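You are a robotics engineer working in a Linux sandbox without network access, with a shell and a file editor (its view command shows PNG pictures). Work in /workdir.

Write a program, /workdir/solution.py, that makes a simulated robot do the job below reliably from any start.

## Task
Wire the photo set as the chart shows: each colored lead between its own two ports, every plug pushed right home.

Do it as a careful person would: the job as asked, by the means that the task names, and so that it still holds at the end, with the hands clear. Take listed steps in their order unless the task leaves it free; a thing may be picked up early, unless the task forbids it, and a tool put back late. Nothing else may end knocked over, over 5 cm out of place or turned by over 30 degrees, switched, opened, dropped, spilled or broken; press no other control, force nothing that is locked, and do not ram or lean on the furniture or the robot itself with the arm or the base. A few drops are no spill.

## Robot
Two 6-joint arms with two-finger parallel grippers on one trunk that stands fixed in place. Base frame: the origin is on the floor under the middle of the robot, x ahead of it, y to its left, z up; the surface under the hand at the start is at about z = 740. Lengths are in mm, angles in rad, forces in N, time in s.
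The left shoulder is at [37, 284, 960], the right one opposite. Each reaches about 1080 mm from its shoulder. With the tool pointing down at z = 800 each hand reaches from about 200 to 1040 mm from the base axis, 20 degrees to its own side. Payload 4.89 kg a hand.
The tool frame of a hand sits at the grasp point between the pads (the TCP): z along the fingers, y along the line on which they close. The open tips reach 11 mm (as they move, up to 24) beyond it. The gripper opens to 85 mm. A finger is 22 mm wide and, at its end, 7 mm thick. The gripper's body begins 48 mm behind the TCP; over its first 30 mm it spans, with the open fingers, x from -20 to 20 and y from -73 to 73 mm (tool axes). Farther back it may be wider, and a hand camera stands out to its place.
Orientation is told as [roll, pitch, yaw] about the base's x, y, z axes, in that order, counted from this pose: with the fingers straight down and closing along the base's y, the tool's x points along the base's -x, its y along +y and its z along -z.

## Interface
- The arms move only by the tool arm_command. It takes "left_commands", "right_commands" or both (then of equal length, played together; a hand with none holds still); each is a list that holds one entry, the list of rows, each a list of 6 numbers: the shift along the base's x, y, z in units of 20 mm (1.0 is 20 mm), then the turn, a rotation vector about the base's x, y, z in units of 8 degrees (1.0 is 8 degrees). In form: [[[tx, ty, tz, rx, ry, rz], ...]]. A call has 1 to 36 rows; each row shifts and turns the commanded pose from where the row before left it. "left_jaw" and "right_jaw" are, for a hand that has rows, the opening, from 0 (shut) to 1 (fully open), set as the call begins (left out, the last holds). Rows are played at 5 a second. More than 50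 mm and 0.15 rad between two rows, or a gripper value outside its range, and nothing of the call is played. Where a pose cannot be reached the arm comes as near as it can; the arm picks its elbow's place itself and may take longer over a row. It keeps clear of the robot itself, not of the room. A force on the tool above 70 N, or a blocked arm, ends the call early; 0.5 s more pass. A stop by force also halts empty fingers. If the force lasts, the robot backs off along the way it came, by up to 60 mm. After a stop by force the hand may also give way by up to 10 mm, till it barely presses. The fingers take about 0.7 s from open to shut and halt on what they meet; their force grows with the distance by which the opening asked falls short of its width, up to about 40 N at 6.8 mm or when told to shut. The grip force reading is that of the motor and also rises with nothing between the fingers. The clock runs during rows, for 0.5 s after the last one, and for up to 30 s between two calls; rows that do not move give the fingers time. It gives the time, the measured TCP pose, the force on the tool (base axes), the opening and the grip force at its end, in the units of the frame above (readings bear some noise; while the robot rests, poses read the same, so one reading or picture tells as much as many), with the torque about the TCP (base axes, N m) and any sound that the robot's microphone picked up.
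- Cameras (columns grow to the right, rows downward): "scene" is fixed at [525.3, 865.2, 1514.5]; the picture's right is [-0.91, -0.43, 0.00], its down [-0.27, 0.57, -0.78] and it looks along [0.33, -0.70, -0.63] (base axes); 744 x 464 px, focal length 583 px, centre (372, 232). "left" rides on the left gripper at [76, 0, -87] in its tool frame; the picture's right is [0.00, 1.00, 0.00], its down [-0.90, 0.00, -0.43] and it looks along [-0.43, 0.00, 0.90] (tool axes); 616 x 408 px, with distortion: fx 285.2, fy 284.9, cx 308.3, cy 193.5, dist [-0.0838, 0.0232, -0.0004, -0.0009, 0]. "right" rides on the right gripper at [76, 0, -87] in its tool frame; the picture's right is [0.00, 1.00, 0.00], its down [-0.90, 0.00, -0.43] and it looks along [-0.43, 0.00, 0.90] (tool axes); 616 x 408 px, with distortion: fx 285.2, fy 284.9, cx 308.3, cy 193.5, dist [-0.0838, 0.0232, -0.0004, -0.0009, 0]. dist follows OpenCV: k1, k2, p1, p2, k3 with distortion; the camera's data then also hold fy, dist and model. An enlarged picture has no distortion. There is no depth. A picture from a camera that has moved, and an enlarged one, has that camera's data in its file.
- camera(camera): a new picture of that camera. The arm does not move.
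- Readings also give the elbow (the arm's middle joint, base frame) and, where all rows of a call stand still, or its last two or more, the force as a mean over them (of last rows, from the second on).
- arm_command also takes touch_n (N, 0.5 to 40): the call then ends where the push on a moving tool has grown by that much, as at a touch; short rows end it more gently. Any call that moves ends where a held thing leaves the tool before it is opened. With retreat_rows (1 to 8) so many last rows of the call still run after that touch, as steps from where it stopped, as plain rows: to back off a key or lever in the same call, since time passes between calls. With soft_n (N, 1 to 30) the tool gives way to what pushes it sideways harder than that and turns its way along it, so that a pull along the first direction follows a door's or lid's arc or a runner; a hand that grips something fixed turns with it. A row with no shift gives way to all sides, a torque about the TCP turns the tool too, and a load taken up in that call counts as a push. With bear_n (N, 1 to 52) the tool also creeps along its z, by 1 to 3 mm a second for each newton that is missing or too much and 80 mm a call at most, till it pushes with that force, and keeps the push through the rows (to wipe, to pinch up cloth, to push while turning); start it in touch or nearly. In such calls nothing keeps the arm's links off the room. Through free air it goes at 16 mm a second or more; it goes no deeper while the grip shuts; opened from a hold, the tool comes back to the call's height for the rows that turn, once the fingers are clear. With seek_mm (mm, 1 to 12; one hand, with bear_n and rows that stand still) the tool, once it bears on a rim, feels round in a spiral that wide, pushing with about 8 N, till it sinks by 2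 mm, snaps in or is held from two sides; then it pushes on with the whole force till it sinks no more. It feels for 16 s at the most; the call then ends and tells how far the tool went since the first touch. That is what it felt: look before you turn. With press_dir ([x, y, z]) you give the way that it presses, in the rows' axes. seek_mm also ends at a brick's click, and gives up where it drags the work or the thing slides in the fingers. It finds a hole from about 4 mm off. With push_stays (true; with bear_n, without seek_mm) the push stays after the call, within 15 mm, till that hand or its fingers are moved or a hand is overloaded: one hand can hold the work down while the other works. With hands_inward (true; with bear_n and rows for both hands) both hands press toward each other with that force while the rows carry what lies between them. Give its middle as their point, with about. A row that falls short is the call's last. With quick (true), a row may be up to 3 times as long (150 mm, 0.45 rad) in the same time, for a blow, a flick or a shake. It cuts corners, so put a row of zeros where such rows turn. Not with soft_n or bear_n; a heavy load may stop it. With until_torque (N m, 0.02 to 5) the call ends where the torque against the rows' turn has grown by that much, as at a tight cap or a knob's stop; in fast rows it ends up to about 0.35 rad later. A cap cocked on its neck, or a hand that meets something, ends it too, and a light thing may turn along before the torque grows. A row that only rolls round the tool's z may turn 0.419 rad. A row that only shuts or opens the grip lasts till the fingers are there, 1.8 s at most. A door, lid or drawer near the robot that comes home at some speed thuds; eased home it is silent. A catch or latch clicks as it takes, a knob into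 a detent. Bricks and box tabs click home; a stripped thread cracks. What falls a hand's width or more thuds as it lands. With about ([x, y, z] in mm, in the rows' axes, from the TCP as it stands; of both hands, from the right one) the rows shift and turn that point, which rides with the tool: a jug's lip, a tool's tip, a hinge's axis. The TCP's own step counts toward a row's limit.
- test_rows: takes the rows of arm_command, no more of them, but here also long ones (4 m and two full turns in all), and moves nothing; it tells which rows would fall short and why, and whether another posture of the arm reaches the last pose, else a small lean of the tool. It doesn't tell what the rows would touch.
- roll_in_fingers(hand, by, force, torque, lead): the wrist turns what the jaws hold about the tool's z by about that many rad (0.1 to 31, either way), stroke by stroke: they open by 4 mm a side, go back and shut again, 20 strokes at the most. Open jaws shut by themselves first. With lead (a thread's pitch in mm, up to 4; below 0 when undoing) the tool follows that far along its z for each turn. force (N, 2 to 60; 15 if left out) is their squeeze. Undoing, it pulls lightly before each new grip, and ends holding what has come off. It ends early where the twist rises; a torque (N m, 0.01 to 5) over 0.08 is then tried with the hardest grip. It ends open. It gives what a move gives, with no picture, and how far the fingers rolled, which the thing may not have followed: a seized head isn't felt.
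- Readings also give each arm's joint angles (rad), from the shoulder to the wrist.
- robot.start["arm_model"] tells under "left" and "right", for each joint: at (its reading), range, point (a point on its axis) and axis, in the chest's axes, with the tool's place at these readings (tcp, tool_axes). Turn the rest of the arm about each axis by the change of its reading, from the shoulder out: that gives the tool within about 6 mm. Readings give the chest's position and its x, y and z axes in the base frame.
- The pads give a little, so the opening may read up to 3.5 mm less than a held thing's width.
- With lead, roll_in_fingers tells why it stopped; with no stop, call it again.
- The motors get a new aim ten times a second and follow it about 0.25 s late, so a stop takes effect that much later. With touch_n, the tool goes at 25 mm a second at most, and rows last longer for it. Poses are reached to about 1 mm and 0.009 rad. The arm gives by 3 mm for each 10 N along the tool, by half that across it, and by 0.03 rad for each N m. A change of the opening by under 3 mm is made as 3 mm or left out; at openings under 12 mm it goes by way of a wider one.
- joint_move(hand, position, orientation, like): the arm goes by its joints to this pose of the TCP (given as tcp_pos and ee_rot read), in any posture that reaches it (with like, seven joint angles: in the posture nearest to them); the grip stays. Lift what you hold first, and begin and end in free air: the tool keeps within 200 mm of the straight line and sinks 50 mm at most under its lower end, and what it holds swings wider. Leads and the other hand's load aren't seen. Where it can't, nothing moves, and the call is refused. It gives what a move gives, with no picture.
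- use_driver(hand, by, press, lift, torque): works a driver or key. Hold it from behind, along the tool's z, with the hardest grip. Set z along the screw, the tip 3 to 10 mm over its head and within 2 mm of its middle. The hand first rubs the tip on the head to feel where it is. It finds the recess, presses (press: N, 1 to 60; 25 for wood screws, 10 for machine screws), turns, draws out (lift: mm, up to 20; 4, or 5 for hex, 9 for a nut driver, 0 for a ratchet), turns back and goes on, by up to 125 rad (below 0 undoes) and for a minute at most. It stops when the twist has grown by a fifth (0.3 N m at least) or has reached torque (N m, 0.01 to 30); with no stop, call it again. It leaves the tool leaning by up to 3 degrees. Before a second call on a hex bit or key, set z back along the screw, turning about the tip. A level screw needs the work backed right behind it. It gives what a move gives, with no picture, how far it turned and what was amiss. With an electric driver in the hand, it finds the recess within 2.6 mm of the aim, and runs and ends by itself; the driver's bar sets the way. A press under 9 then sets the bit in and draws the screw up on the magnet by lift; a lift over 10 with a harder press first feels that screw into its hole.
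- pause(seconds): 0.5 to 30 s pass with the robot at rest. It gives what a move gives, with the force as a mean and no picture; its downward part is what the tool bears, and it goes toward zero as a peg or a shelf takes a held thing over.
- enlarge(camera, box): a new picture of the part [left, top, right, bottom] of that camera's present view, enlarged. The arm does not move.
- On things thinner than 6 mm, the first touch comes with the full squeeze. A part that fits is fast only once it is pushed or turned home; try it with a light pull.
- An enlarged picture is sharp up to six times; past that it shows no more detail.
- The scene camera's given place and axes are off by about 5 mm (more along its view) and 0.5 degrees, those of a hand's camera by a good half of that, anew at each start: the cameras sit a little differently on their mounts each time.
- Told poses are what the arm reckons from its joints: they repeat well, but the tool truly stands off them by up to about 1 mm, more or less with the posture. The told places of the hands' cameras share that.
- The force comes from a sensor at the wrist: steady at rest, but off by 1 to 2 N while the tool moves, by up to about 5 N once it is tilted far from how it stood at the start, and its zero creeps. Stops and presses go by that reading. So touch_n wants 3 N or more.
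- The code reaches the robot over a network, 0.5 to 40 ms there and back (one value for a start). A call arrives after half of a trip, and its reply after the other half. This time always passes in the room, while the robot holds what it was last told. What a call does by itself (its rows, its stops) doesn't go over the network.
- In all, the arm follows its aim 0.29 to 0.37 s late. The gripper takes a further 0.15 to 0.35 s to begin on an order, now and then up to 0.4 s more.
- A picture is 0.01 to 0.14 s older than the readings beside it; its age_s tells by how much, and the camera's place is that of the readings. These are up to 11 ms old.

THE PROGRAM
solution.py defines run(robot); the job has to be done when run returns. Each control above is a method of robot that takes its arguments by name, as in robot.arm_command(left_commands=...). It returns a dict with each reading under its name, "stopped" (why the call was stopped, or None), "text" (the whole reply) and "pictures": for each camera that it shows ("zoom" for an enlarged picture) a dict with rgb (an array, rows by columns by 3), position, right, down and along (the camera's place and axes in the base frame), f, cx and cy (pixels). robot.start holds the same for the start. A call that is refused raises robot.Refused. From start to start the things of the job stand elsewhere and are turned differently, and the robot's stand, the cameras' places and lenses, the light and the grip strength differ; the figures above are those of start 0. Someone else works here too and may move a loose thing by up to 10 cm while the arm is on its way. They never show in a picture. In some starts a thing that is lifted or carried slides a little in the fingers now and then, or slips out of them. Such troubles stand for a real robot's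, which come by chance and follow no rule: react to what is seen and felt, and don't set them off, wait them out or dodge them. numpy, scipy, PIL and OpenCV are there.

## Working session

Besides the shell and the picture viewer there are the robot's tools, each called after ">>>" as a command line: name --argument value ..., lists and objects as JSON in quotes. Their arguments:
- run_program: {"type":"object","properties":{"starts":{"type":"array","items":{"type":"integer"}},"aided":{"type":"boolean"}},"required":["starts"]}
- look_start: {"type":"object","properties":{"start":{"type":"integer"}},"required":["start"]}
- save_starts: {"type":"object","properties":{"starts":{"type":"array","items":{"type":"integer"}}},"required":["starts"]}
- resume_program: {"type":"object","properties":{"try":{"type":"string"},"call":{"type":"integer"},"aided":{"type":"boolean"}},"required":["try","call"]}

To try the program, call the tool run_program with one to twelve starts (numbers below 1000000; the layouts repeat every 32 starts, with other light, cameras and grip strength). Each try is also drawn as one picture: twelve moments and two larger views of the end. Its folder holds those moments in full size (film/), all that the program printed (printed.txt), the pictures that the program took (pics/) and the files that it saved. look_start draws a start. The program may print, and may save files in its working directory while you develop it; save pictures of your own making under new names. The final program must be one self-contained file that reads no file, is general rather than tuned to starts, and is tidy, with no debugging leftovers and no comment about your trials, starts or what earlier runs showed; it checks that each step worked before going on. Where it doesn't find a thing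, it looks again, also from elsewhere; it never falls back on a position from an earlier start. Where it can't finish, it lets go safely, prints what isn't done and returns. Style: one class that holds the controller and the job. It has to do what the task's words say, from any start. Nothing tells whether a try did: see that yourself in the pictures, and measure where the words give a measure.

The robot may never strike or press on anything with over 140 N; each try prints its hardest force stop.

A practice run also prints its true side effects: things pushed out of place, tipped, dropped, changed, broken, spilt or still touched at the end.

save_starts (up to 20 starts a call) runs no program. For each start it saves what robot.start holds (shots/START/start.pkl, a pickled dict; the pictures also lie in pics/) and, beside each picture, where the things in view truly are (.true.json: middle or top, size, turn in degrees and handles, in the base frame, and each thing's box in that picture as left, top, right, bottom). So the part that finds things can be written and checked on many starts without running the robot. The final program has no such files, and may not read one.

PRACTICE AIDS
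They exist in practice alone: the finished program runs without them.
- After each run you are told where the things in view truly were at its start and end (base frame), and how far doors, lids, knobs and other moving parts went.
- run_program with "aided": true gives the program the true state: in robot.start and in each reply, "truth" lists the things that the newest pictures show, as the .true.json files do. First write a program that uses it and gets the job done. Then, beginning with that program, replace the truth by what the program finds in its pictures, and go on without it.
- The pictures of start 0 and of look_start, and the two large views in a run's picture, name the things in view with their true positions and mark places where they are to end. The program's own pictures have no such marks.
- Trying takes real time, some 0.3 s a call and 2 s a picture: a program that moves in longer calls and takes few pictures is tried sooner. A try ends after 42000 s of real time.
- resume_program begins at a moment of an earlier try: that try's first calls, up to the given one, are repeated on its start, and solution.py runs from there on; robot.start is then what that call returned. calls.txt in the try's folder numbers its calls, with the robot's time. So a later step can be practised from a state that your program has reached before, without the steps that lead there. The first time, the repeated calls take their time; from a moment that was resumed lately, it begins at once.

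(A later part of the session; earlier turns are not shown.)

View /workdir/tmp/v.png

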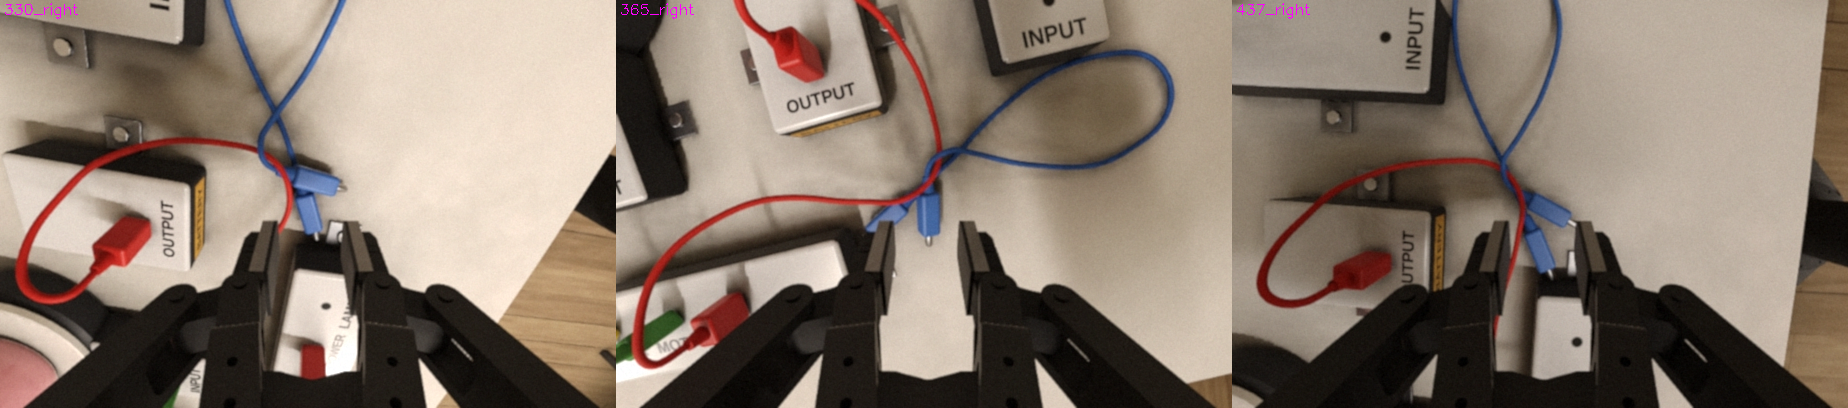

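```bash
cd /workdir && cat build.sh && wc -l src/*.py && cat src/00_head.py src/10_init.py
```

```text
#!/bin/sh
cd /workdir && cat src/00_head.py src/10_init.py src/20_move.py src/30_see.py src/40_job.py src/90_dev.py > solution.py && python3 -m py_compile solution.py && rm -rf __pycache__
  120 src/00_head.py
   33 src/10_init.py
  248 src/20_move.py
  395 src/30_see.py
  501 src/40_job.py
   61 src/90_dev.py
 1358 total
"""Wire the photo set: each coloured lead between the two ports that the chart gives it.

The ports face up and the plugs lie flat, so a plug is taken with the hand slanted, turned
upright over its port and pressed till it snaps. The hands' cameras find ports, plugs and
cords, and check at the end that every plug is home.
Lengths are in mm, angles in rad, forces in N.
"""
from collections import Counter
from types import SimpleNamespace

import cv2
import numpy as np
from scipy import ndimage
from scipy.optimize import least_squares
from scipy.spatial import cKDTree
from scipy.spatial.transform import Rotation

HANDS = ("left", "right")
SIDE = {"left": 1, "right": -1}
OTHER = {"left": "right", "right": "left"}
UP = np.array([0.0, 0.0, 1.0])
TABLE_Z = 740.0
BOX_HEIGHT = 34.5

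# The set's own frame: origin amid the dimmer's ports, x toward the backdrop, y to the left.
PORTS = {
    "dimmer LAMP A": (0, 72), "dimmer MOTOR": (0, 24),
    "dimmer POWER": (0, -24), "dimmer LAMP B": (0, -72),
    "left lamp": (127, 200), "turntable": (109, 40),
    "battery": (125, -115), "right lamp": (127, -250),
}
# The chart, in an order that keeps finished leads out of the hand's way.
WIRING = {
    "yellow": ("left lamp", "dimmer LAMP A"),
    "green": ("turntable", "dimmer MOTOR"),
    "red": ("battery", "dimmer POWER"),
    "blue": ("right lamp", "dimmer LAMP B"),
}
# What stands on the table, as x from, x to, y from, y to, height.
FURNITURE = np.array([
    (-38, 27, -97, 97, 35), (-19, 7, -121, 121, 7),            # dimmer and its lugs
    (95, 256, 170, 230, 35), (163, 187, 146, 254, 7),          # left lamp
    (95, 256, -280, -220, 35), (163, 187, -304, -196, 7),      # right lamp
    (188, 282, 175, 225, 150), (188, 282, -275, -225, 150),    # lamp heads
    (78, 180, 12, 68, 35), (112, 138, -13, 93, 7),             # turntable's motor
    (170, 310, -28, 108, 45), (195, 290, -40, 85, 142),        # turntable and mug
    (92, 198, -148, -82, 35), (132, 158, -172, -58, 7),        # battery
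    (315, 470, -190, 230, 260), (255, 480, 225, 660, 290),     # backdrop and chart
], float)
TABLE_FRONT = -165.0

# Hue (degrees), its tolerance and the saturation of each lead, against a grey table.
COLOURS = {"red": (2, 13, 0.75), "yellow": (51, 8, 0.78), "green": (112, 30, 0.52), "blue": (218, 13, 0.65)}
PLUG_WIDTH = {"red": 18.0, "yellow": 13.0, "green": 13.0, "blue": 13.0}
PLUG_THICKNESS, PLUG_BODY, PLUG_PIN, PLUG_SLEEVE = 13.0, 30.0, 9.5, 10.0
CORD_THICKNESS, CORD_REACH = 4.0, 350.0
# A raised plug looks so much higher than it is.
SHADED_UNDERSIDE = 2.0
# Over the table: where a hand clears the cords' arches, where no cord can still hang on it,
# and where a lead hangs free from one plug.
CRUISE_HEIGHT, FREE_HEIGHT, HANGING_HEIGHT = 150.0, 230.0, 520.0
# The wrist stays so high over the table at a port, since it sinks when the hand gives way.
WRIST_ROOM = 130.0

TOOL_DOWN = np.diag([-1.0, 1.0, -1.0])
CAMERA_AT = np.array([76.0, 0.0, -87.0])
CAMERA_TILT = np.arctan2(0.43, 0.90)
FINGER_HEEL = np.array([-11.0, 0.0, 24.0])
FULL_OPENING = 85.0
MOVING_JOINTS = [0, 1, 3, 4, 5, 6]

# Ways to hold a plug: the fingers' slant to it (degrees), the camera over (1) or behind (-1) it, and a cost.
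HOLDS = ((38, 1, 0.0), (45, 1, 0.3), (52, 1, 0.7), (60, 1, 1.2), (55, -1, 2.8), (63, -1, 3.2), (72, -1, 3.8))
STEEP_HOLDS = tuple((slant, camera, abs(slant - 80) / 30) for slant in (50, 65, 78, 90, 105, 120) for camera in (1, -1))
CORD_HOLDS = tuple((slant, camera, abs(slant - 90) / 30) for slant in (65, 90, 115) for camera in (1, -1))
# Where a hand looks from: distance, turn toward its own side and forward tilt (degrees).
PORT_STANCES = ((370, 0, 18), (330, -50, 22), (300, 35, 12))
CHECK_STANCES = ((280, 0, 30), (280, -45, 30), (280, 40, 25), (330, 0, 0), (340, -25, 20), (340, 20, 35))
PLUG_STANCES = ((360, 0, 0), (320, -60, 15), (320, 50, 15), (300, -25, 25), (300, 25, 25), (400, 0, 25))
CLOSE_STANCES = ((260, -75, 30), (260, 0, 33), (260, 75, 30), (280, -40, 30), (280, 40, 30), (260, 0, 10))


def unit(v):
    return np.asarray(v, float) / np.linalg.norm(v)


def turn(rotvec):
    return Rotation.from_rotvec(rotvec).as_matrix()


def turn_between(a, b):
    """The rotation vector that takes the axes a to the axes b."""
    return Rotation.from_matrix(b @ np.swapaxes(a, -1, -2)).as_rotvec()


def angle_about(axis, a, b):
    """The turn about the axis that takes the direction a to the direction b."""
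    return np.arctan2(np.cross(a, b) @ axis, np.sum(a * b, axis=-1) - (a @ axis) * (b @ axis))


def rotate(axes, vectors):
    return np.einsum("...ij,...j->...i", axes, vectors)


def axes_along(ahead, top):
    """Axes with x along ahead and z as near to top as can be."""
    ahead = unit(ahead)
    side = unit(np.cross(top, ahead))
    return np.column_stack([ahead, side, np.cross(ahead, side)])


def heading(angle):
    return np.array([np.cos(angle), np.sin(angle), 0.0])


def corners(low, high):
    return np.array([(x, y, z) for x in (low[0], high[0]) for y in (low[1], high[1])
                     for z in (low[2], high[2])], float)




class Wirer:
    """The controller and the job. A step that fails raises RuntimeError, and the job looks again."""

    def __init__(self, robot):
        self.robot = robot
        self.state = robot.start
        self.arms = {hand: self.read_arm(hand) for hand in HANDS}
        self.mount = {hand: np.zeros(6) for hand in HANDS}
        self.white = {hand: np.full(3, 180.0) for hand in HANDS}
        self.origin, self.set_axes, self.ports = None, np.eye(3), {}
        self.wired, self.standing = {}, {}
        self.loose = {colour: [] for colour in WIRING}
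        self.cords = {colour: np.zeros((0, 4)) for colour in WIRING}
        self.held = {hand: None for hand in HANDS}
        self.failures, self.misses = Counter(), 0

    def call(self, name, **arguments):
        try:
            reply = getattr(self.robot, name)(**arguments)
        except self.robot.Refused as refusal:
            raise RuntimeError(f"{name} was refused: {refusal}") from refusal
        self.state = {**self.state, **reply}
        return reply

    def pose(self, hand):
        axes = Rotation.from_euler("xyz", self.state[hand + "_ee_rot"]).as_matrix() @ TOOL_DOWN
        return np.array(self.state[hand + "_tcp_pos"], float), axes

    def opening(self, hand):
        return self.state[hand + "_grip_width"]
```

```bash
cd /workdir && cat src/20_move.py
```

```text
    # ------------------------------------------------------------------ the arms

    def read_arm(self, hand):
        """The arm's joints as they stand at the start, in the base frame."""
        model = self.robot.start["arm_model"][hand]
        chest, chest_axes = np.array(self.state["chest position"]), np.array(self.state["chest axes"])
        at, limits, points, lines = (np.array(model[key], float)[MOVING_JOINTS]
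                                     for key in ("at", "range", "point", "axis"))
        points, lines = chest + points @ chest_axes, np.array([unit(line) for line in lines @ chest_axes])
        limits = limits + (0.06, -0.06)
        limits[2, 0], limits[4] = 0.25, (0.3, np.pi - 0.3)
        return SimpleNamespace(
            at=at, limits=limits, points=points, lines=lines, tcp=chest + model["tcp"] @ chest_axes,
            axes=Rotation.from_matrix((model["tool_axes"] @ chest_axes).T).as_matrix(),
            wrist=points[5] + lines[5] * ((points[4] - points[5]) @ lines[5]))

    def forward(self, hand, joints):
        """For rows of joint angles: the tool's places, its axes and the places of the joints."""
        arm = self.arms[hand]
        axes, shift, points = np.tile(np.eye(3), (len(joints), 1, 1)), 0, []
        for point, line, angles in zip(arm.points, arm.lines, (joints - arm.at).T):
            points.append(axes @ point + shift)
            step = turn(line * angles[:, None])
            shift, axes = shift + rotate(axes, point - step @ point), axes @ step
        points.insert(5, axes @ arm.wrist + shift)
        return axes @ arm.tcp + shift, axes @ arm.axes, np.stack(points, axis=1)

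    def inverse(self, hand, places, axes):
        """Joint angles for rows of tool poses, in the posture that the arm starts in, and which exist."""
        arm = self.arms[hand]
        (pan, lift, bend, pitch, swing, roll), points = arm.lines, arm.points
        change = axes @ arm.axes.T
        wrist = places + change @ (arm.wrist - arm.tcp) - points[0]
        home = arm.wrist - points[0]
        aside = home @ lift
        ahead = np.sqrt(np.maximum(np.sum(np.cross(wrist, pan) ** 2, axis=1) - aside ** 2, 1))
        panned = angle_about(pan, ahead[:, None] * unit(home - aside * lift - (home @ pan) * pan) + aside * lift, wrist)
        undo = turn(-pan * panned[:, None])
        wrist, change = points[0] + rotate(undo, wrist), undo @ change
        pitched = angle_about(lift, np.cross(lift, roll), np.cross(lift, change @ roll))
        link = turn(lift * pitched[:, None])
        change = np.swapaxes(link, 1, 2) @ change
        swung = angle_about(swing, roll, change @ roll)
        rolled = angle_about(roll, swing, turn(-swing * swung[:, None]) @ change @ swing)
        span = wrist - link @ (arm.wrist - points[3]) - points[1]
        upper, fore = points[2] - points[1], points[3] - points[2]
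        a, b, c = (np.linalg.norm(np.cross(v, lift), axis=-1) for v in (upper, fore, span))
        bent = np.arccos(np.clip((c * c - a * a - b * b) / (2 * a * b), -1, 1)) - angle_about(bend, upper, fore)
        lifted = angle_about(lift, upper + turn(bend * bent[:, None]) @ fore, span)
        joints = arm.at + np.column_stack(
            [panned, lifted, bent, (pitched - lifted - bent * (bend @ lift)) * (pitch @ lift), swung, rolled])
        middle = arm.limits.mean(axis=1)
        joints = middle + (joints - middle + np.pi) % (2 * np.pi) - np.pi
        return joints, np.all((joints > arm.limits[:, 0]) & (joints < arm.limits[:, 1]), axis=1)

    def joints(self, hand):
        return np.array(self.state[hand + "_joint angles"], float)[MOVING_JOINTS]

    # ------------------------------------------------------------------ keeping clear

    @staticmethod
    def finger_tip(opening):
        return FINGER_HEEL[2] - 13 * (opening / FULL_OPENING) ** 2.3

    def gripper_balls(self, opening):
        """The gripper as balls (x, y, z, radius) in the tool's frame; the pads' come first."""
        half, tip = opening / 2, self.finger_tip(opening)
        pad = [(x, half + 3.7, tip - back, 4) for x in (-7.5, 0, 7.5) for back in (3.5, 11, 19)]
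        pad += [(x, half + 8.5, tip - back, 5.5) for x in (-4, 4) for back in (6, 15)]
        finger = [(-5, half + 5, tip - 26, 9), (5, half + 5, tip - 26, 9), (0, half + 13, tip - 43, 16),
                  (0, half + 18, tip - 57, 20), (0, half / 2 + 32, -50, 22), (0, 48, -69, 24),
                  (0, 20, -72, 29), (0, 12, -97, 38)]
        body = [(0, 0, -128, 49), (80, 0, -97, 26), (55, 0, -112, 20), (-42, 0, -100, 24)]
        mirror = np.array([(1, 1, 1, 1), (1, -1, 1, 1)])[:, None]
        return np.vstack([*(pad * mirror), *(finger * mirror), body])

    def balls(self, hand, joints, opening, plug=None):
        """Gripper, arm and held plug as balls in the base frame, for rows of joint angles."""
        places, axes, points = self.forward(hand, joints)
        tool = self.gripper_balls(opening)
        if plug is not None:
            tool = np.vstack([tool, [(*(plug.centre + plug.axes[:, 0] * ahead), radius)
                                     for ahead, radius in ((21, 4), (8, 8), (-8, 8))]])
        links = [points[:, i] + share * (points[:, i + 1] - points[:, i])
                 for i, shares in ((2, (0, 0.2, 0.4, 0.6, 0.8)), (3, (0.15, 0.55)), (4, (-0.1, 0.5)), (5, (-0.1, 0.6)))
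                 for share in shares]
        centres = np.concatenate([places[:, None] + tool[:, :3] @ np.swapaxes(axes, 1, 2), np.stack(links, axis=1)], axis=1)
        return centres, np.r_[tool[:, 3], np.full(7, 85.0), np.full(4, 58.0)]

    def clearance(self, hand, joints, opening, plug=None, ignore=(), working=False):
        """The least gap to everything known, for rows of joint angles.

        Ports and loose plugs in ignore don't count. For a hand at work, the surface
        under the pads doesn't count either, since they are meant to come close to it.
        """
        centres, radii = self.balls(hand, joints, opening, plug)
        other, other_radii = self.balls(OTHER[hand], self.joints(OTHER[hand])[None], self.opening(OTHER[hand]))
        things = [(*centre, radius + 15) for centre, radius in zip(other[0], other_radii) if radius > 15]
        things = [] if working else things
        things += [(*(loose.centre + loose.axes[:, 0] * ahead), radius + loose.size[0] / 2 - 6.5)
                   for plugs in self.loose.values() for loose in plugs if all(loose is not each for each in ignore)
                   for ahead, radius in ((20, 3), (9, 7.5), (0, 7.5), (-9, 7.5), (-19, 4))]
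        gaps = np.full(centres.shape[:2], 1000.0)
        for *centre, radius in things:
            gaps = np.minimum(gaps, np.linalg.norm(centres - centre, axis=-1) - radius)
        if self.origin is None:
            return (np.minimum(gaps, centres[..., 2] - TABLE_Z - 160) - radii).min(axis=1)
        boxes = [(TABLE_FRONT, 1000, -1000, 1000, 0), *FURNITURE]
        for port in set(self.wired | self.standing) - {each for each in ignore if isinstance(each, str)}:
            x, y = PORTS[port]
            boxes += [(x - 9, x + 9, y - 8, y + 8, BOX_HEIGHT + PLUG_BODY), (x - 3, x + 3, y - 3, y + 3, BOX_HEIGHT + 55)]
        for box, gap in zip(boxes, self.gap_to(boxes, centres)):
            spared = working & (radii < 10) & (centres[..., 2] - radii > self.origin[2] + box[4])
            gaps = np.minimum(gaps, np.where(spared, 1000, gap))
        return (gaps - radii).min(axis=1)

    def gap_to(self, boxes, points):
        """For each box on the table, the signed distance of the points from it."""
        x, y, z = np.moveaxis(self.in_set(points), -1, 0)
        gaps = []
        for near, far, right, left, top in boxes:
            dx, dy, dz = np.maximum(near - x, x - far), np.maximum(right - y, y - left), z - top
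            outside = np.sqrt(np.maximum(dx, 0) ** 2 + np.maximum(dy, 0) ** 2 + np.maximum(dz, 0) ** 2)
            gaps.append(outside + np.minimum(np.maximum(np.maximum(dx, dy), dz), 0))
        return np.array(gaps)

    def tangle(self, hand, joints, opening, plug):
        """How much the other leads' cords are in the way of hand and plug, from 0 to 3, for rows of joint angles."""
        cords = np.vstack([cord[:, :3] for colour, cord in self.cords.items() if colour != plug.colour])
        if not len(cords):
            return np.zeros(len(joints))
        centres, radii = self.balls(hand, joints, opening, plug)
        depth = radii + CORD_THICKNESS - cKDTree(cords).query(centres, distance_upper_bound=60)[0]
        return np.minimum(0.4 * np.clip(depth / 5, 0, 1).sum(axis=1), 3)

    # ------------------------------------------------------------------ moving

    @staticmethod
    def line(start, goal, shares):
        """Poses at these shares of the straight way between two poses."""
        return (start[0] + shares[:, None] * (goal[0] - start[0]),
                turn(shares[:, None] * turn_between(start[1], goal[1])) @ start[1])

    def route(self, hand, start, goal, opening, plug=None, direct=False):
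        """A way between two poses that the arm can follow clear of everything, or None.

        It leads up, across over the cords and down, and never pulls a half wired lead taut.
        """
        ends, exists = self.inverse(hand, np.array([start[0], goal[0]]), np.array([start[1], goal[1]]))
        if not exists[1]:
            return None
        margin = min(15.0, self.clearance(hand, ends, opening, plug).min() - 1)
        anchors = [self.ports[port] + UP * PLUG_BODY for port in (WIRING[plug.colour] if plug else ())
                   if port in self.wired]
        time = np.linspace(0, 1, 321)
        ramp = np.clip(np.minimum(time, 1 - time) / 0.2, 0, 1)
        levels = [(CRUISE_HEIGHT + more, wait) for more in (0, 50, 110, 180, 240, -40) for wait in (0.2, 0.08, 0)]
        for level, wait in [(0, 0)] * direct + levels + [(0, 0)]:
            shares = np.clip((time - wait) / (1 - 2 * wait), 0, 1)
            straight = self.line(start, goal, shares)
            swung = self.forward(hand, ends[0] + shares[:, None] * (ends[1] - ends[0]))
            swung_places = swung[0] + self.line((start[0] - swung[0][0], start[1]), (goal[0] - swung[0][-1], goal[1]), shares)[0]
            heights = straight[0][:, 2] + ramp * np.maximum(TABLE_Z + level - straight[0][:, 2], 0)
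            for places, axes in (straight, (straight[0], swung[1]), (swung_places, swung[1])):
                places = np.column_stack([places[:, :2], heights])
                joints, exists = self.inverse(hand, places[::5], axes[::5])
                pull = [np.linalg.norm(places - anchor, axis=1) for anchor in anchors]
                if (exists[2:].all() and np.abs(np.diff(joints, axis=0)).max() < 0.3
                        and all(each.max() < max(CORD_REACH, each[0] + 10) for each in pull)
                        and self.clearance(hand, joints, opening, plug).min() >= margin):
                    return places, axes
        return None

    def play(self, hand, places, axes, stride=40.0, **options):
        """Follow a finely sampled way, in rows of about stride mm. Tells why it stopped, if it did."""
        effort = np.maximum(np.linalg.norm(np.diff(places, axis=0), axis=1) / stride,
                            np.linalg.norm(turn_between(axes[:-1], axes[1:]), axis=1) / 0.11)
        kept = 1 + np.flatnonzero(np.diff(np.floor(np.cumsum(effort)), append=np.inf))
        place, tool = self.pose(hand)
        places, axes = np.vstack([place, places[kept]]), np.concatenate([[tool], axes[kept]])
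        rows = np.column_stack([np.diff(places, axis=0) / 20, turn_between(axes[:-1], axes[1:]) / np.radians(8)])
        for first in range(0, len(rows), 36):
            if self.call("arm_command", **{hand + "_commands": [rows[first:first + 36].tolist()]}, **options)["stopped"]:
                return self.state["stopped"]
        place, tool = self.pose(hand)
        if np.linalg.norm(place - places[-1]) > 8 or np.linalg.norm(turn_between(tool, axes[-1])) > 0.06:
            return "it fell short"
        return None

    def slide(self, hand, place, axes=None, **options):
        """Move straight. Tells why it stopped, if it did."""
        start = self.pose(hand)
        goal = place, start[1] if axes is None else axes
        return self.play(hand, *self.line(start, goal, np.linspace(0, 1, 201)), **options)

    def travel(self, hand, goal, opening=None, direct=False):
        """Go to a pose by a clear way, opening the jaws so far as it begins.

        Among the cords the hand goes slowly and feels; if it is held up, it goes back the way it came.
        """
        way = self.route(hand, self.pose(hand), goal, max(self.opening(hand), opening or 0), self.held[hand], direct)
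        if way is None:
            raise RuntimeError(f"no clear way for the {hand} hand")
        places, axes = way
        options = {} if opening is None else {hand + "_jaw": opening / FULL_OPENING}
        if self.held[hand] or places[:, 2].min() < TABLE_Z + CRUISE_HEIGHT + 10:
            options["touch_n"] = 10
        stopped = self.play(hand, places, axes, **options)
        if stopped:
            place, tool = self.pose(hand)
            reached = np.argmin(np.linalg.norm(places - place, axis=1) + 100 * np.linalg.norm(turn_between(axes, tool), axis=1))
            self.play(hand, places[max(reached, 1)::-1], axes[max(reached, 1)::-1], touch_n=35)
            raise RuntimeError(f"the {hand} hand did not arrive: {stopped}")

    def withdraw(self, hand):
        """Turn the empty hand upright and lift it over the set, so that a cord on it slides off.

        If a cord holds it back, it turns upright first, low down, and then to other sides.
        """
        place, tool = self.pose(hand)
        if place[2] > TABLE_Z + CRUISE_HEIGHT + 10:
            return
        upright = turn(unit(np.cross(tool[:, 2], -UP) + 1e-9) * np.arccos(np.clip(-tool[2, 2], -1, 1))) @ tool
        tops = np.r_[place[:2], TABLE_Z + FREE_HEIGHT] - np.outer(np.arange(20, 300, 30), unit(place * (1, 1, 0)))
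        for swing, first_rise in ((0, 0), (0, 15), (1.2, 25), (-1.2, 25), (2.4, 40), (-2.4, 40)):
            axes = turn(UP * swing) @ upright
            top = tops[np.argmax(self.inverse(hand, tops + 20 * UP, np.tile(axes, (len(tops), 1, 1)))[1])]
            try:
                if first_rise:
                    self.travel(hand, (np.r_[top[:2], place[2] + first_rise], axes), direct=True)
                return self.travel(hand, (top, axes), direct=True)
            except RuntimeError as trouble:
                self.note("TROUBLE withdraw", swing, first_rise, str(trouble)[:60])
        raise RuntimeError(f"the {hand} hand is caught")

    def hold_still(self, hand, rows, **options):
        return self.call("arm_command", **{hand + "_commands": [[[0.0] * 6] * rows]}, **options)

    def set_jaws(self, hand, opening):
        self.hold_still(hand, 4, **{hand + "_jaw": opening / FULL_OPENING})

    def park(self, hand):
        """Take the hand out of the way, to its own side."""
        place = np.array([520.0, 430.0 * SIDE[hand], 1020.0])
        if np.linalg.norm(self.pose(hand)[0] - place) > 20:
            self.withdraw(hand)
            self.travel(hand, (place, TOOL_DOWN))
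```

```bash
cd /workdir && cat src/30_see.py
```

```text
    # ------------------------------------------------------------------ pictures

    def make_view(self, camera, picture):
        """A picture with its camera's data and with where the grippers stood."""
        view = SimpleNamespace(
            camera=camera, rgb=picture["rgb"], told_at=np.array(picture["position"], float),
            told_axes=np.column_stack([picture["right"], picture["down"], picture["along"]]),
            matrix=np.array([[picture["f"], 0, picture["cx"] - 0.5],
                             [0, picture.get("fy", picture["f"]), picture["cy"] - 0.5], [0, 0, 1]]),
            dist=np.array(picture.get("dist", np.zeros(5)), float), masks=None,
            grippers=[(*self.pose(hand), self.opening(hand)) for hand in HANDS])
        self.place_view(view, self.mount[camera])
        return view

    @staticmethod
    def place_view(view, mount):
        view.at = view.told_at + view.told_axes @ mount[:3]
        view.axes = view.told_axes @ turn(mount[3:])

    def take(self, camera):
        self.call("camera", camera=camera)
        view = self.make_view(camera, self.state["pictures"][camera])
        pixels = view.rgb[::3, ::3].reshape(-1, 3).astype(float)
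        bright = pixels.max(axis=1)
        grey = (pixels.min(axis=1) > 0.67 * bright) & (bright >= np.median(bright))
        if grey.mean() > 0.05:
            self.white[camera] = np.median(pixels[grey], axis=0)
        view.white = self.white[camera]
        return view

    def take_enlarged(self, camera, point, radius):
        """An enlarged picture of what lies within radius of the point, or None if out of view."""
        wide = self.wide_view(camera)
        middle = self.project(wide, point)
        half = max(35.0, radius * wide.matrix[0, 0] / np.linalg.norm(point - wide.at)) * np.array([1.5, 1.0])
        size = np.array(wide.rgb.shape[1::-1])
        if np.any(middle < 0) or np.any(middle > size):
            return None
        half = np.minimum(half, size / 2)
        middle = np.clip(middle, half, size - half)
        self.call("enlarge", camera=camera, box=[int(v) for v in (*(middle - half), *(middle + half))])
        view = self.make_view(camera, self.state["pictures"]["zoom"])
        view.white = self.white[camera]
        return view

    def wide_view(self, hand):
        """The geometry of a hand's camera as it stands now, without a new picture."""
        picture = dict(self.robot.start["pictures"][hand])
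        tcp, axes = self.pose(hand)
        sin, cos = np.sin(CAMERA_TILT), np.cos(CAMERA_TILT)
        picture.update(position=tcp + axes @ CAMERA_AT, right=axes[:, 1],
                       down=axes @ (-cos, 0, -sin), along=axes @ (-sin, 0, cos))
        return self.make_view(hand, picture)

    @staticmethod
    def project(view, points):
        local = (np.asarray(points, float) - view.at) @ view.axes
        depth = np.maximum(local[..., 2], 1.0)
        x, y = (np.clip(local[..., i] / depth, -2, 2) for i in (0, 1))
        k1, k2, p1, p2, k3 = view.dist
        r = x * x + y * y
        gain = 1 + r * (k1 + r * (k2 + r * k3))
        bent = np.stack([x * gain + 2 * p1 * x * y + p2 * (r + 2 * x * x),
                         y * gain + p1 * (r + 2 * y * y) + 2 * p2 * x * y], axis=-1)
        return bent * view.matrix.diagonal()[:2] + view.matrix[:2, 2]

    @staticmethod
    def rays(view, pixels):
        flat = cv2.undistortPoints(np.reshape(pixels, (-1, 1, 2)).astype(float), view.matrix, view.dist)[:, 0]
        return np.column_stack([flat, np.ones(len(flat))]) @ view.axes.T

    def sample(self, view, image, points, outside=0.0):
        """The image's values where the points (rows by columns by 3) show in the view."""
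        pixels = self.project(view, points).astype(np.float32)
        return cv2.remap(image, pixels[..., 0], pixels[..., 1], cv2.INTER_LINEAR, borderValue=outside)

    def masks(self, view):
        """How much each pixel is of each lead's colour; notes also what another colour or a gripper may hide."""
        if view.masks is None:
            rgb = cv2.GaussianBlur(view.rgb.astype(np.float32), (0, 0), 0.6) / view.white.astype(np.float32)
            hue, saturation, value = cv2.split(cv2.cvtColor(rgb, cv2.COLOR_RGB2HSV))
            coloured = np.clip(saturation * value / 0.04 - 1, 0, 1)
            view.masks, view.foreign = {}, {}
            for colour, (middle, width, full) in COLOURS.items():
                off = np.abs((hue - middle + 180) % 360 - 180) - width
                view.masks[colour] = np.clip(0.5 - off / 3, 0, 1) * coloured * np.clip((saturation / full - 0.3) / 0.45, 0, 1)
                view.foreign[colour] = cv2.dilate((off > 5) * (saturation > 0.3) * coloured, np.ones((3, 3)))
            hidden = np.zeros(hue.shape, np.uint8)
            for tcp, axes, opening in view.grippers:
                for block in self.gripper_blocks(opening):
                    points = tcp + block @ axes.T
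                    if np.all((points - view.at) @ view.axes[:, 2] > 5):
                        cv2.fillConvexPoly(hidden, cv2.convexHull(self.project(view, points).astype(np.int32)), 1)
            view.hidden = hidden.astype(np.float32)
        return view.masks

    @staticmethod
    def gripper_blocks(opening):
        """The gripper as convex blocks in the tool's frame, a little oversize."""
        half = opening / 2
        tip = 25.5 - 13 * (opening / FULL_OPENING) ** 2.3
        blocks = [corners((-22, -48, -105), (22, 48, -46))]
        for side in ((1, 1, 1), (1, -1, 1)):
            knuckle = corners((-16, half, tip - 50), (16, half + 36, tip - 38))
            blocks.append(corners((-12.5, half, tip - 40), (12.5, half + 9, tip)) * side)
            blocks.append(np.vstack([corners((-9, half + 7, tip - 20), (9, half + 14, tip - 6)), knuckle]) * side)
            blocks.append(np.vstack([knuckle, corners((-21, 5, -85), (21, 72, -60))]) * side)
        return blocks

    # ------------------------------------------------------------------ finding the ports

    def find_holes(self, view):
        """Solid dark spots in a bright surround, as points at the height of the boxes' tops."""
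        step, start = 0.5, np.array([600.0, -480.0])
        x, y = np.meshgrid(np.arange(900) * step + start[0], np.arange(2000) * step + start[1], indexing="ij")
        top = np.stack([x, y, np.full_like(x, TABLE_Z + BOX_HEIGHT)], axis=-1)
        grey = self.sample(view, view.rgb.max(axis=2).astype(np.float32), top)
        around = cv2.morphologyEx(grey, cv2.MORPH_CLOSE, np.ones((25, 25), np.uint8))
        count, labels, stats, _ = cv2.connectedComponentsWithStats(
            ((grey < 0.6 * around) & (around > 50)).astype(np.uint8))
        holes = []
        for label in range(1, count):
            left, first, width, height, area = stats[label]
            if not 15 < area * step ** 2 < 130 or max(width, height) * step > 19 or min(left, first) < 6:
                continue
            window = np.s_[first - 6:first + height + 6, left - 6:left + width + 6]
            spot = (labels[window] == label).astype(np.uint8)
            near = cv2.dilate(spot, np.ones((7, 7), np.uint8)) > 0
            ring = grey[window][(cv2.dilate(spot, np.ones((13, 13), np.uint8)) > 0) & ~near]
            white = np.median(ring)
            weight = np.clip(0.85 - grey[window] / max(white, 1), 0, 0.45) * near
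            solid = area > 0.9 * cv2.contourArea(cv2.convexHull(np.argwhere(spot)))
            if solid and np.percentile(ring, 5) > 0.8 * white and weight.any():
                holes.append(start + step * (np.array(ndimage.center_of_mass(weight)) + (first - 6, left - 6)))
        return np.reshape(holes, (-1, 2))

    def match_ports(self, view):
        """Which port each hole of the view is, by their pattern: port number -> point."""
        holes = self.find_holes(view) @ (1, 1j)
        pattern = np.array(list(PORTS.values())) @ (1, 1j)
        best_score, best = 4.5, {}
        for i, j in np.argwhere(~np.eye(len(holes), dtype=bool)):
            for a, b in zip(*np.triu_indices(len(pattern), 1)):
                factor = (holes[j] - holes[i]) / (pattern[b] - pattern[a])
                if abs(abs(factor) - 1) > 0.05 or abs(np.angle(factor)) > 0.8:
                    continue
                gaps = np.abs(((pattern - pattern[a]) * factor + holes[i])[:, None] - holes)
                hit = np.flatnonzero(gaps.min(axis=1) < 4)
                score = len(hit) - gaps.min(axis=1)[hit].sum() / 40
                if score > best_score:
                    best_score, best = score, {k: holes[gaps[k].argmin()] for k in hit}
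        return {k: np.array([c.real, c.imag, TABLE_Z + BOX_HEIGHT]) for k, c in best.items()}

    def calibrate(self, sightings):
        """Fit the set's place, each port and both cameras' mounts to all sightings at once."""
        pattern = np.array([(x, y, 0.0) for x, y in PORTS.values()])
        seen = [(view, list(found), self.project(view, list(found.values()))) for view, found in sightings]
        guess = np.median([p - pattern[k] for _, found in sightings for k, p in found.items()], axis=0)
        spread = np.r_[np.tile([2, 2, 4, 0.005, 0.005, 0.005], 2), np.tile([0.4, 0.4, 0.1], 8), 200, 200, 0.25, 0.3]
        start = np.r_[np.zeros(36), guess, 0]

        def places(x):
            return x[36:39] + (pattern + x[12:36].reshape(8, 3)) @ turn(UP * x[39]).T

        def misses(x):
            parts = [(x - start) / spread]
            for view, numbers, pixels in seen:
                self.place_view(view, x[:12].reshape(2, 6)[HANDS.index(view.camera)])
                parts.append((self.project(view, places(x)[numbers]) - pixels).ravel() / 0.5)
            return np.concatenate(parts)

        x = least_squares(misses, start, loss="soft_l1", f_scale=2.0, x_scale=np.minimum(spread, 2)).x
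        self.mount = dict(zip(HANDS, x[:12].reshape(2, 6)))
        self.ports = dict(zip(PORTS, places(x)))
        self.origin, self.set_axes = x[36:39] - UP * BOX_HEIGHT, turn(UP * x[39])
        return np.median(np.abs(misses(x)[40:])) * 0.5

    # ------------------------------------------------------------------ finding the plugs

    def patches(self, views, colour, centre, radius):
        """The views, each resampled on a disc through the centre that faces its camera."""
        ticks = np.arange(-radius, radius + 0.1, 0.8)
        grid = np.stack(np.meshgrid(ticks, ticks), axis=-1)
        patches = []
        for view in views:
            axes = axes_along(centre - view.at, -view.axes[:, 1])
            distance = np.linalg.norm(centre - view.at)
            points = centre + grid @ axes[:, 1:].T
            own = self.sample(view, self.masks(view)[colour], points)
            covered = self.sample(view, view.foreign[colour] + view.hidden, points, outside=1.0)
            known = ((covered < 0.25) | (own > 0.7)) & (np.linalg.norm(grid, axis=-1) <= radius)
            if np.sum(own[known] > 0.5) > 80:
                patches.append(SimpleNamespace(
                    at=view.at, axes=axes, distance=distance, grid=grid[known], own=own[known],
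                    blur=max(0.45, 0.6 * distance / view.matrix[0, 0]), play=0.3 + 0.002 * distance))
        return patches

    @staticmethod
    def outline_distance(patch, grid, size, centre, axes):
        """Signed distance of points of the patch from the outline of a plug's body and sleeve."""
        rounding = 1.8
        half = np.array([PLUG_BODY, *size]) / 2
        model = np.vstack([corners(rounding - half, half - rounding),
                           (-half[0], 0, 0), (-half[0] - PLUG_SLEEVE - 4, 0, 0)])
        local = (centre + model @ axes.T - patch.at) @ patch.axes
        scale = patch.distance / local[:, 0]
        flat = local[:, 1:] * scale[:, None]
        hull = flat[cv2.convexHull(flat[:8].astype(np.float32), returnPoints=False)[:, 0]]
        edges = np.roll(hull, -1, axis=0) - hull
        normals = edges[:, ::-1] * (1, -1) / (np.linalg.norm(edges, axis=1, keepdims=True) + 1e-9)
        between = normals + np.roll(normals, 1, axis=0)
        normals = np.vstack([normals, between / (np.linalg.norm(between, axis=1, keepdims=True) + 1e-9)])
        body = (grid @ normals.T - (hull @ normals.T).max(axis=0)).max(axis=1) - rounding * scale[:8].mean()
        run = flat[9] - flat[8]
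        share = np.clip((grid - flat[8]) @ run / (run @ run + 1e-6), 0, 1)
        sleeve = np.linalg.norm(grid - flat[8] - share[:, None] * run, axis=1) - (4.0 - 2.1 * share) * scale[8]
        return np.minimum(body, sleeve)

    def fit_plug(self, patches, size, centre, axes, spread):
        """Move a plug's model till its outline fits all patches, each of which may shift a little.

        A plug's x points to its pin; size is its width along y and its thickness along z.
        The spread says, in these axes, how far the first guess may be off in place and turn.
        """
        prior = 1 / np.r_[spread, np.repeat([patch.play for patch in patches], 2)] ** 2
        nudges = np.diag([0.1, 0.1, 0.1, 0.005, 0.005, 0.005])
        x = np.zeros(len(prior))
        for least_blur in (3, 3, 2, 2, 1.5, 1, 1, 0, 0, 0, 0, 0):
            poses = [(centre + axes @ y[:3], axes @ turn(y[3:])) for y in (x[:6], *(x[:6] + nudges))]
            normal, pull, cost, filled, stray = np.diag(prior), -prior * x, prior @ x ** 2, [], []
            for number, patch in enumerate(patches):
                columns = np.r_[:6, 6 + 2 * number, 7 + 2 * number]
                grid, blur = patch.grid + x[columns[6:]], 1.5 * max(patch.blur, least_blur)
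                distance = self.outline_distance(patch, grid, size, *poses[0])
                edge = np.tanh(distance / blur)
                weight = 0.25 / patch.blur
                miss = 0.5 - 0.5 * edge - patch.own
                band = np.abs(distance) < 2.5 * blur
                moved = [self.outline_distance(patch, grid[band], size, *pose) for pose in poses[1:]]
                moved += [self.outline_distance(patch, grid[band] + shift, size, *poses[0]) for shift in np.eye(2) / 10]
                slopes = (np.array(moved) - distance[band]) / np.r_[nudges.diagonal(), 0.1, 0.1][:, None]
                slopes *= -0.5 * (1 - edge[band] ** 2) / blur
                normal[np.ix_(columns, columns)] += weight * slopes @ slopes.T
                pull[columns] -= weight * slopes @ miss[band]
                cost += weight * miss @ miss
                filled.append(patch.own[distance < -0.7].sum() / max(60, np.sum(distance < -0.7)))
                stray.append(patch.own[(distance > 1.5) & (distance < 4)].sum() / np.sum(patch.own > 0.5))
            x += np.linalg.solve(normal + np.diag(0.05 * normal.diagonal()), pull)
        return SimpleNamespace(size=size, centre=poses[0][0], axes=poses[0][1], cost=cost,
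                               fit=min(filled) - np.mean(stray))

    def fit_loose_plug(self, views, colour, guess):
        """The plug that lies near the guess, as two views or more show it, or None."""
        patches = self.patches(views, colour, guess, 36)
        if len(patches) < 2:
            return None
        flat = (PLUG_WIDTH[colour], PLUG_THICKNESS)
        starts = [(guess + shift * heading(angle), axes_along(heading(angle), UP))
                  for angle in np.arange(12) * np.pi / 6 for shift in (-6, 0, 6)]
        centre, axes = max(starts, key=lambda start: sum(
            (patch.own - 0.4) @ (self.outline_distance(patch, patch.grid, flat, *start) < 0) for patch in patches))
        free = (8, 8, 8, 0.2, 0.4, 0.4)
        first = self.fit_plug(patches, flat, centre, axes, free)
        first = min((self.fit_plug(patches, flat, first.centre, first.axes @ turn(UP * end), free) for end in (0, np.pi)),
                    key=lambda fit: fit.cost)
        rolled = [self.fit_plug(patches, flat, first.centre, first.axes @ turn((eighth * np.pi / 4, 0, 0)), free)
                  for eighth in ((1,) if flat[0] == flat[1] else (1, 2, -1))]
        plug = min([first, *rolled], key=lambda fit: fit.cost + 5 * (fit is not first))
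        if abs(plug.axes[2, 1]) > abs(plug.axes[2, 2]):
            plug.size, plug.axes = flat[::-1], plug.axes @ turn((np.pi / 2, 0, 0))
        rest, lying = self.origin[2] + plug.size[1] / 2, None
        if plug.centre[2] < rest + 10 and abs(plug.axes[2, 0]) < 0.45:
            lying = self.fit_plug(patches, plug.size, np.r_[plug.centre[:2], rest],
                                  axes_along(plug.axes[:, 0] * (1, 1, 0), UP), (8, 8, 0.7, 0.05, 0.03, 0.4))
            low = plug.centre[2] < rest + 2 and abs(plug.axes[2, 1]) < 0.3
            lying.free = plug.free = np.r_[plug.centre[2] - rest, np.degrees(plug.axes[2, :2]), lying.cost - plug.cost, len(patches)]
            if lying.cost < plug.cost + (50 if low else 17):
                plug = lying
        plug.flat = plug is lying and abs(plug.axes[2, 0]) < 0.06
        if plug is not lying:
            plug.centre[2] = max(rest, plug.centre[2] - SHADED_UNDERSIDE)
        plug.colour, plug.port = colour, None
        return plug if plug.fit > 0.6 else None

    def thickness(self, view, colour):
        """For each pixel of the colour, how many pixels it is from the colour's edge."""
        mask = cv2.morphologyEx((self.masks(view)[colour] > 0.4).astype(np.uint8), cv2.MORPH_CLOSE, np.ones((2, 2)))
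        return cv2.distanceTransform(mask, cv2.DIST_L2, 5)

    def plug_guesses(self, views, colour):
        """Places where at least two views show something of the colour as thick as a plug."""
        depths = [self.thickness(view, colour) for view in views]
        heights = self.origin[2] + np.arange(5, 90, 2.0)
        guesses = []
        for view, depth in zip(views, depths):
            rows, columns = np.nonzero((depth >= 2) & (depth == ndimage.maximum_filter(depth, 5)))
            if not len(rows):
                continue
            rays = self.rays(view, np.column_stack([columns, rows]))
            points = view.at + rays[:, None] * ((heights - view.at[2]) / np.minimum(rays[:, 2:], -0.05))[..., None]
            votes, doubts = 0, 0
            for other, other_depth in zip(views, depths):
                scale = ((points - other.at) @ other.axes[:, 2]) / other.matrix[0, 0]
                inside = self.sample(other, other_depth, points) * scale
                visible = self.sample(other, other.hidden, points, outside=1.0) < 0.5
                votes = votes + np.where(inside > 3.8, np.minimum(inside, 6.5), 0)
                doubts = doubts + (visible & (inside < 1))
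            score = np.where(votes > 7.5, votes - 4 * doubts - 0.02 * (heights - heights[0]), 0)
            guesses += [(row.max(), line[row.argmax()]) for row, line in zip(score, points) if row.max() > 4]
        kept = []
        for _, point in sorted(guesses, key=lambda guess: -guess[0]):
            if self.on_table(point, -60) and all(np.linalg.norm(point - other) > 14 for other in kept):
                kept.append(point)
        return kept

    def fit_standing_plug(self, views, colour, port):
        """The plug that stands in the port, with how proud of its seat it is, or None."""
        home = self.ports[port] + UP * PLUG_BODY / 2
        patches = self.patches(views, colour, home, 30)
        if len(patches) < 2:
            return None
        size = (PLUG_WIDTH[colour], PLUG_THICKNESS)
        roll, leans = (0.3, np.arange(3) * np.pi / 6) if size[0] == size[1] else (0.03, [np.pi / 2])
        plug = min((self.fit_plug(patches, size, home + 2 * UP, axes_along(-UP, self.set_axes @ heading(lean)),
                                  (5, 0.4, 0.4, roll, 0.03, 0.03)) for lean in leans), key=lambda fit: fit.cost)
        plug.colour, plug.flat, plug.port, plug.proud = colour, False, port, plug.centre[2] - home[2]
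        return plug if plug.fit > 0.6 and np.linalg.norm((plug.centre - home)[:2]) < 4 and plug.proud > -4 else None

    def find_plugs(self, views, colour):
        """The loose plugs of a colour that the views show."""
        seated = [self.ports[port] + UP * PLUG_BODY / 2 for port in WIRING[colour] if port in self.wired | self.standing]
        plugs = []

        def apart(point, gap):
            return (all(np.linalg.norm(point - other) > 25 for other in seated)
                    and all(np.linalg.norm(point - plug.centre) > gap for plug in plugs))

        for guess in self.plug_guesses(views, colour)[:8]:
            if apart(guess, 17):
                found = self.fit_loose_plug(views, colour, guess)
                if found and apart(found.centre, 11):
                    plugs.append(found)
        return sorted(plugs, key=lambda plug: -plug.fit)[:2 - len(seated)]

    def find_cord(self, views, colour):
        """Points on the colour's cord, a few mm apart, each with the number of views that agree on it."""
        masks = [(self.masks(view)[colour] > 0.35).astype(np.uint8) for view in views]
        gaps = [cv2.distanceTransform(1 - mask, cv2.DIST_L2, 5) for mask in masks]
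        heights = self.origin[2] + np.arange(2, 150, 1.5)
        cord = np.zeros((0, 4))
        for view, mask in zip(views, masks):
            depth = cv2.distanceTransform(mask, cv2.DIST_L2, 5)
            rows, columns = np.nonzero((depth > 0) & (depth == ndimage.maximum_filter(depth, 3)))
            if not len(rows):
                continue
            rays = self.rays(view, np.column_stack([columns, rows])[::1 + len(rows) // 3000])
            points = view.at + rays[:, None] * ((heights - view.at[2]) / np.minimum(rays[:, 2:], -0.05))[..., None]
            votes, misses = 0, 0
            for other, gap in zip(views, gaps):
                visible = self.sample(other, other.hidden, points, outside=1.0) < 0.5
                off = self.sample(other, gap, points, outside=99.0)
                votes, misses = votes + (off < 1.2), misses + (visible & (off >= 1.2))
            score = np.where((votes >= 2) & (misses == 0), votes - 0.001 * np.arange(len(heights)), 0)
            best = np.arange(len(points)), score.argmax(axis=1)
            cord = np.vstack([cord, np.column_stack([points[best], votes[best]])[score[best] > 0]])
        cord = cord[np.argsort(-cord[:, 3])]
        cord = cord[self.gap_to(FURNITURE, cord[:, :3]).min(axis=0) > -3]
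        return cord[np.unique(np.round(cord[:, :3] / 5), axis=0, return_index=True)[1]]

    def cord_handles(self, colour):
        """Straight, well seen bits of the cord, described like plugs so that they can be taken."""
        cord = self.cords[colour][self.cords[colour][:, 3] > 2, :3]
        handles = []
        for point in cord:
            near = cord[np.linalg.norm(cord - point, axis=1) < 13]
            if len(near) < 4 or any(np.linalg.norm(point - handle.centre) < 12 for handle in handles):
                continue
            centre = near.mean(axis=0)
            _, spread, (along, *_) = np.linalg.svd(near - centre)
            if spread[1] < 0.25 * spread[0] and abs(along[2]) < 0.7:
                flat = centre[2] < self.origin[2] + CORD_THICKNESS + 1
                if flat:
                    centre[2], along[2] = self.origin[2] + CORD_THICKNESS / 2, 0
                handles.append(SimpleNamespace(colour=colour, size=(CORD_THICKNESS,) * 2, centre=centre,
                                               axes=axes_along(along, UP), flat=flat, port=None))
        return handles

    def in_set(self, points):
        return (np.asarray(points) - self.origin) @ self.set_axes

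    def on_table(self, point, margin):
        """Whether the point is over the table in front of chart and backdrop."""
        x, y, _ = self.in_set(point)
        return TABLE_FRONT + margin < x < (250 if y > 200 else 330) and abs(y) < 600
```

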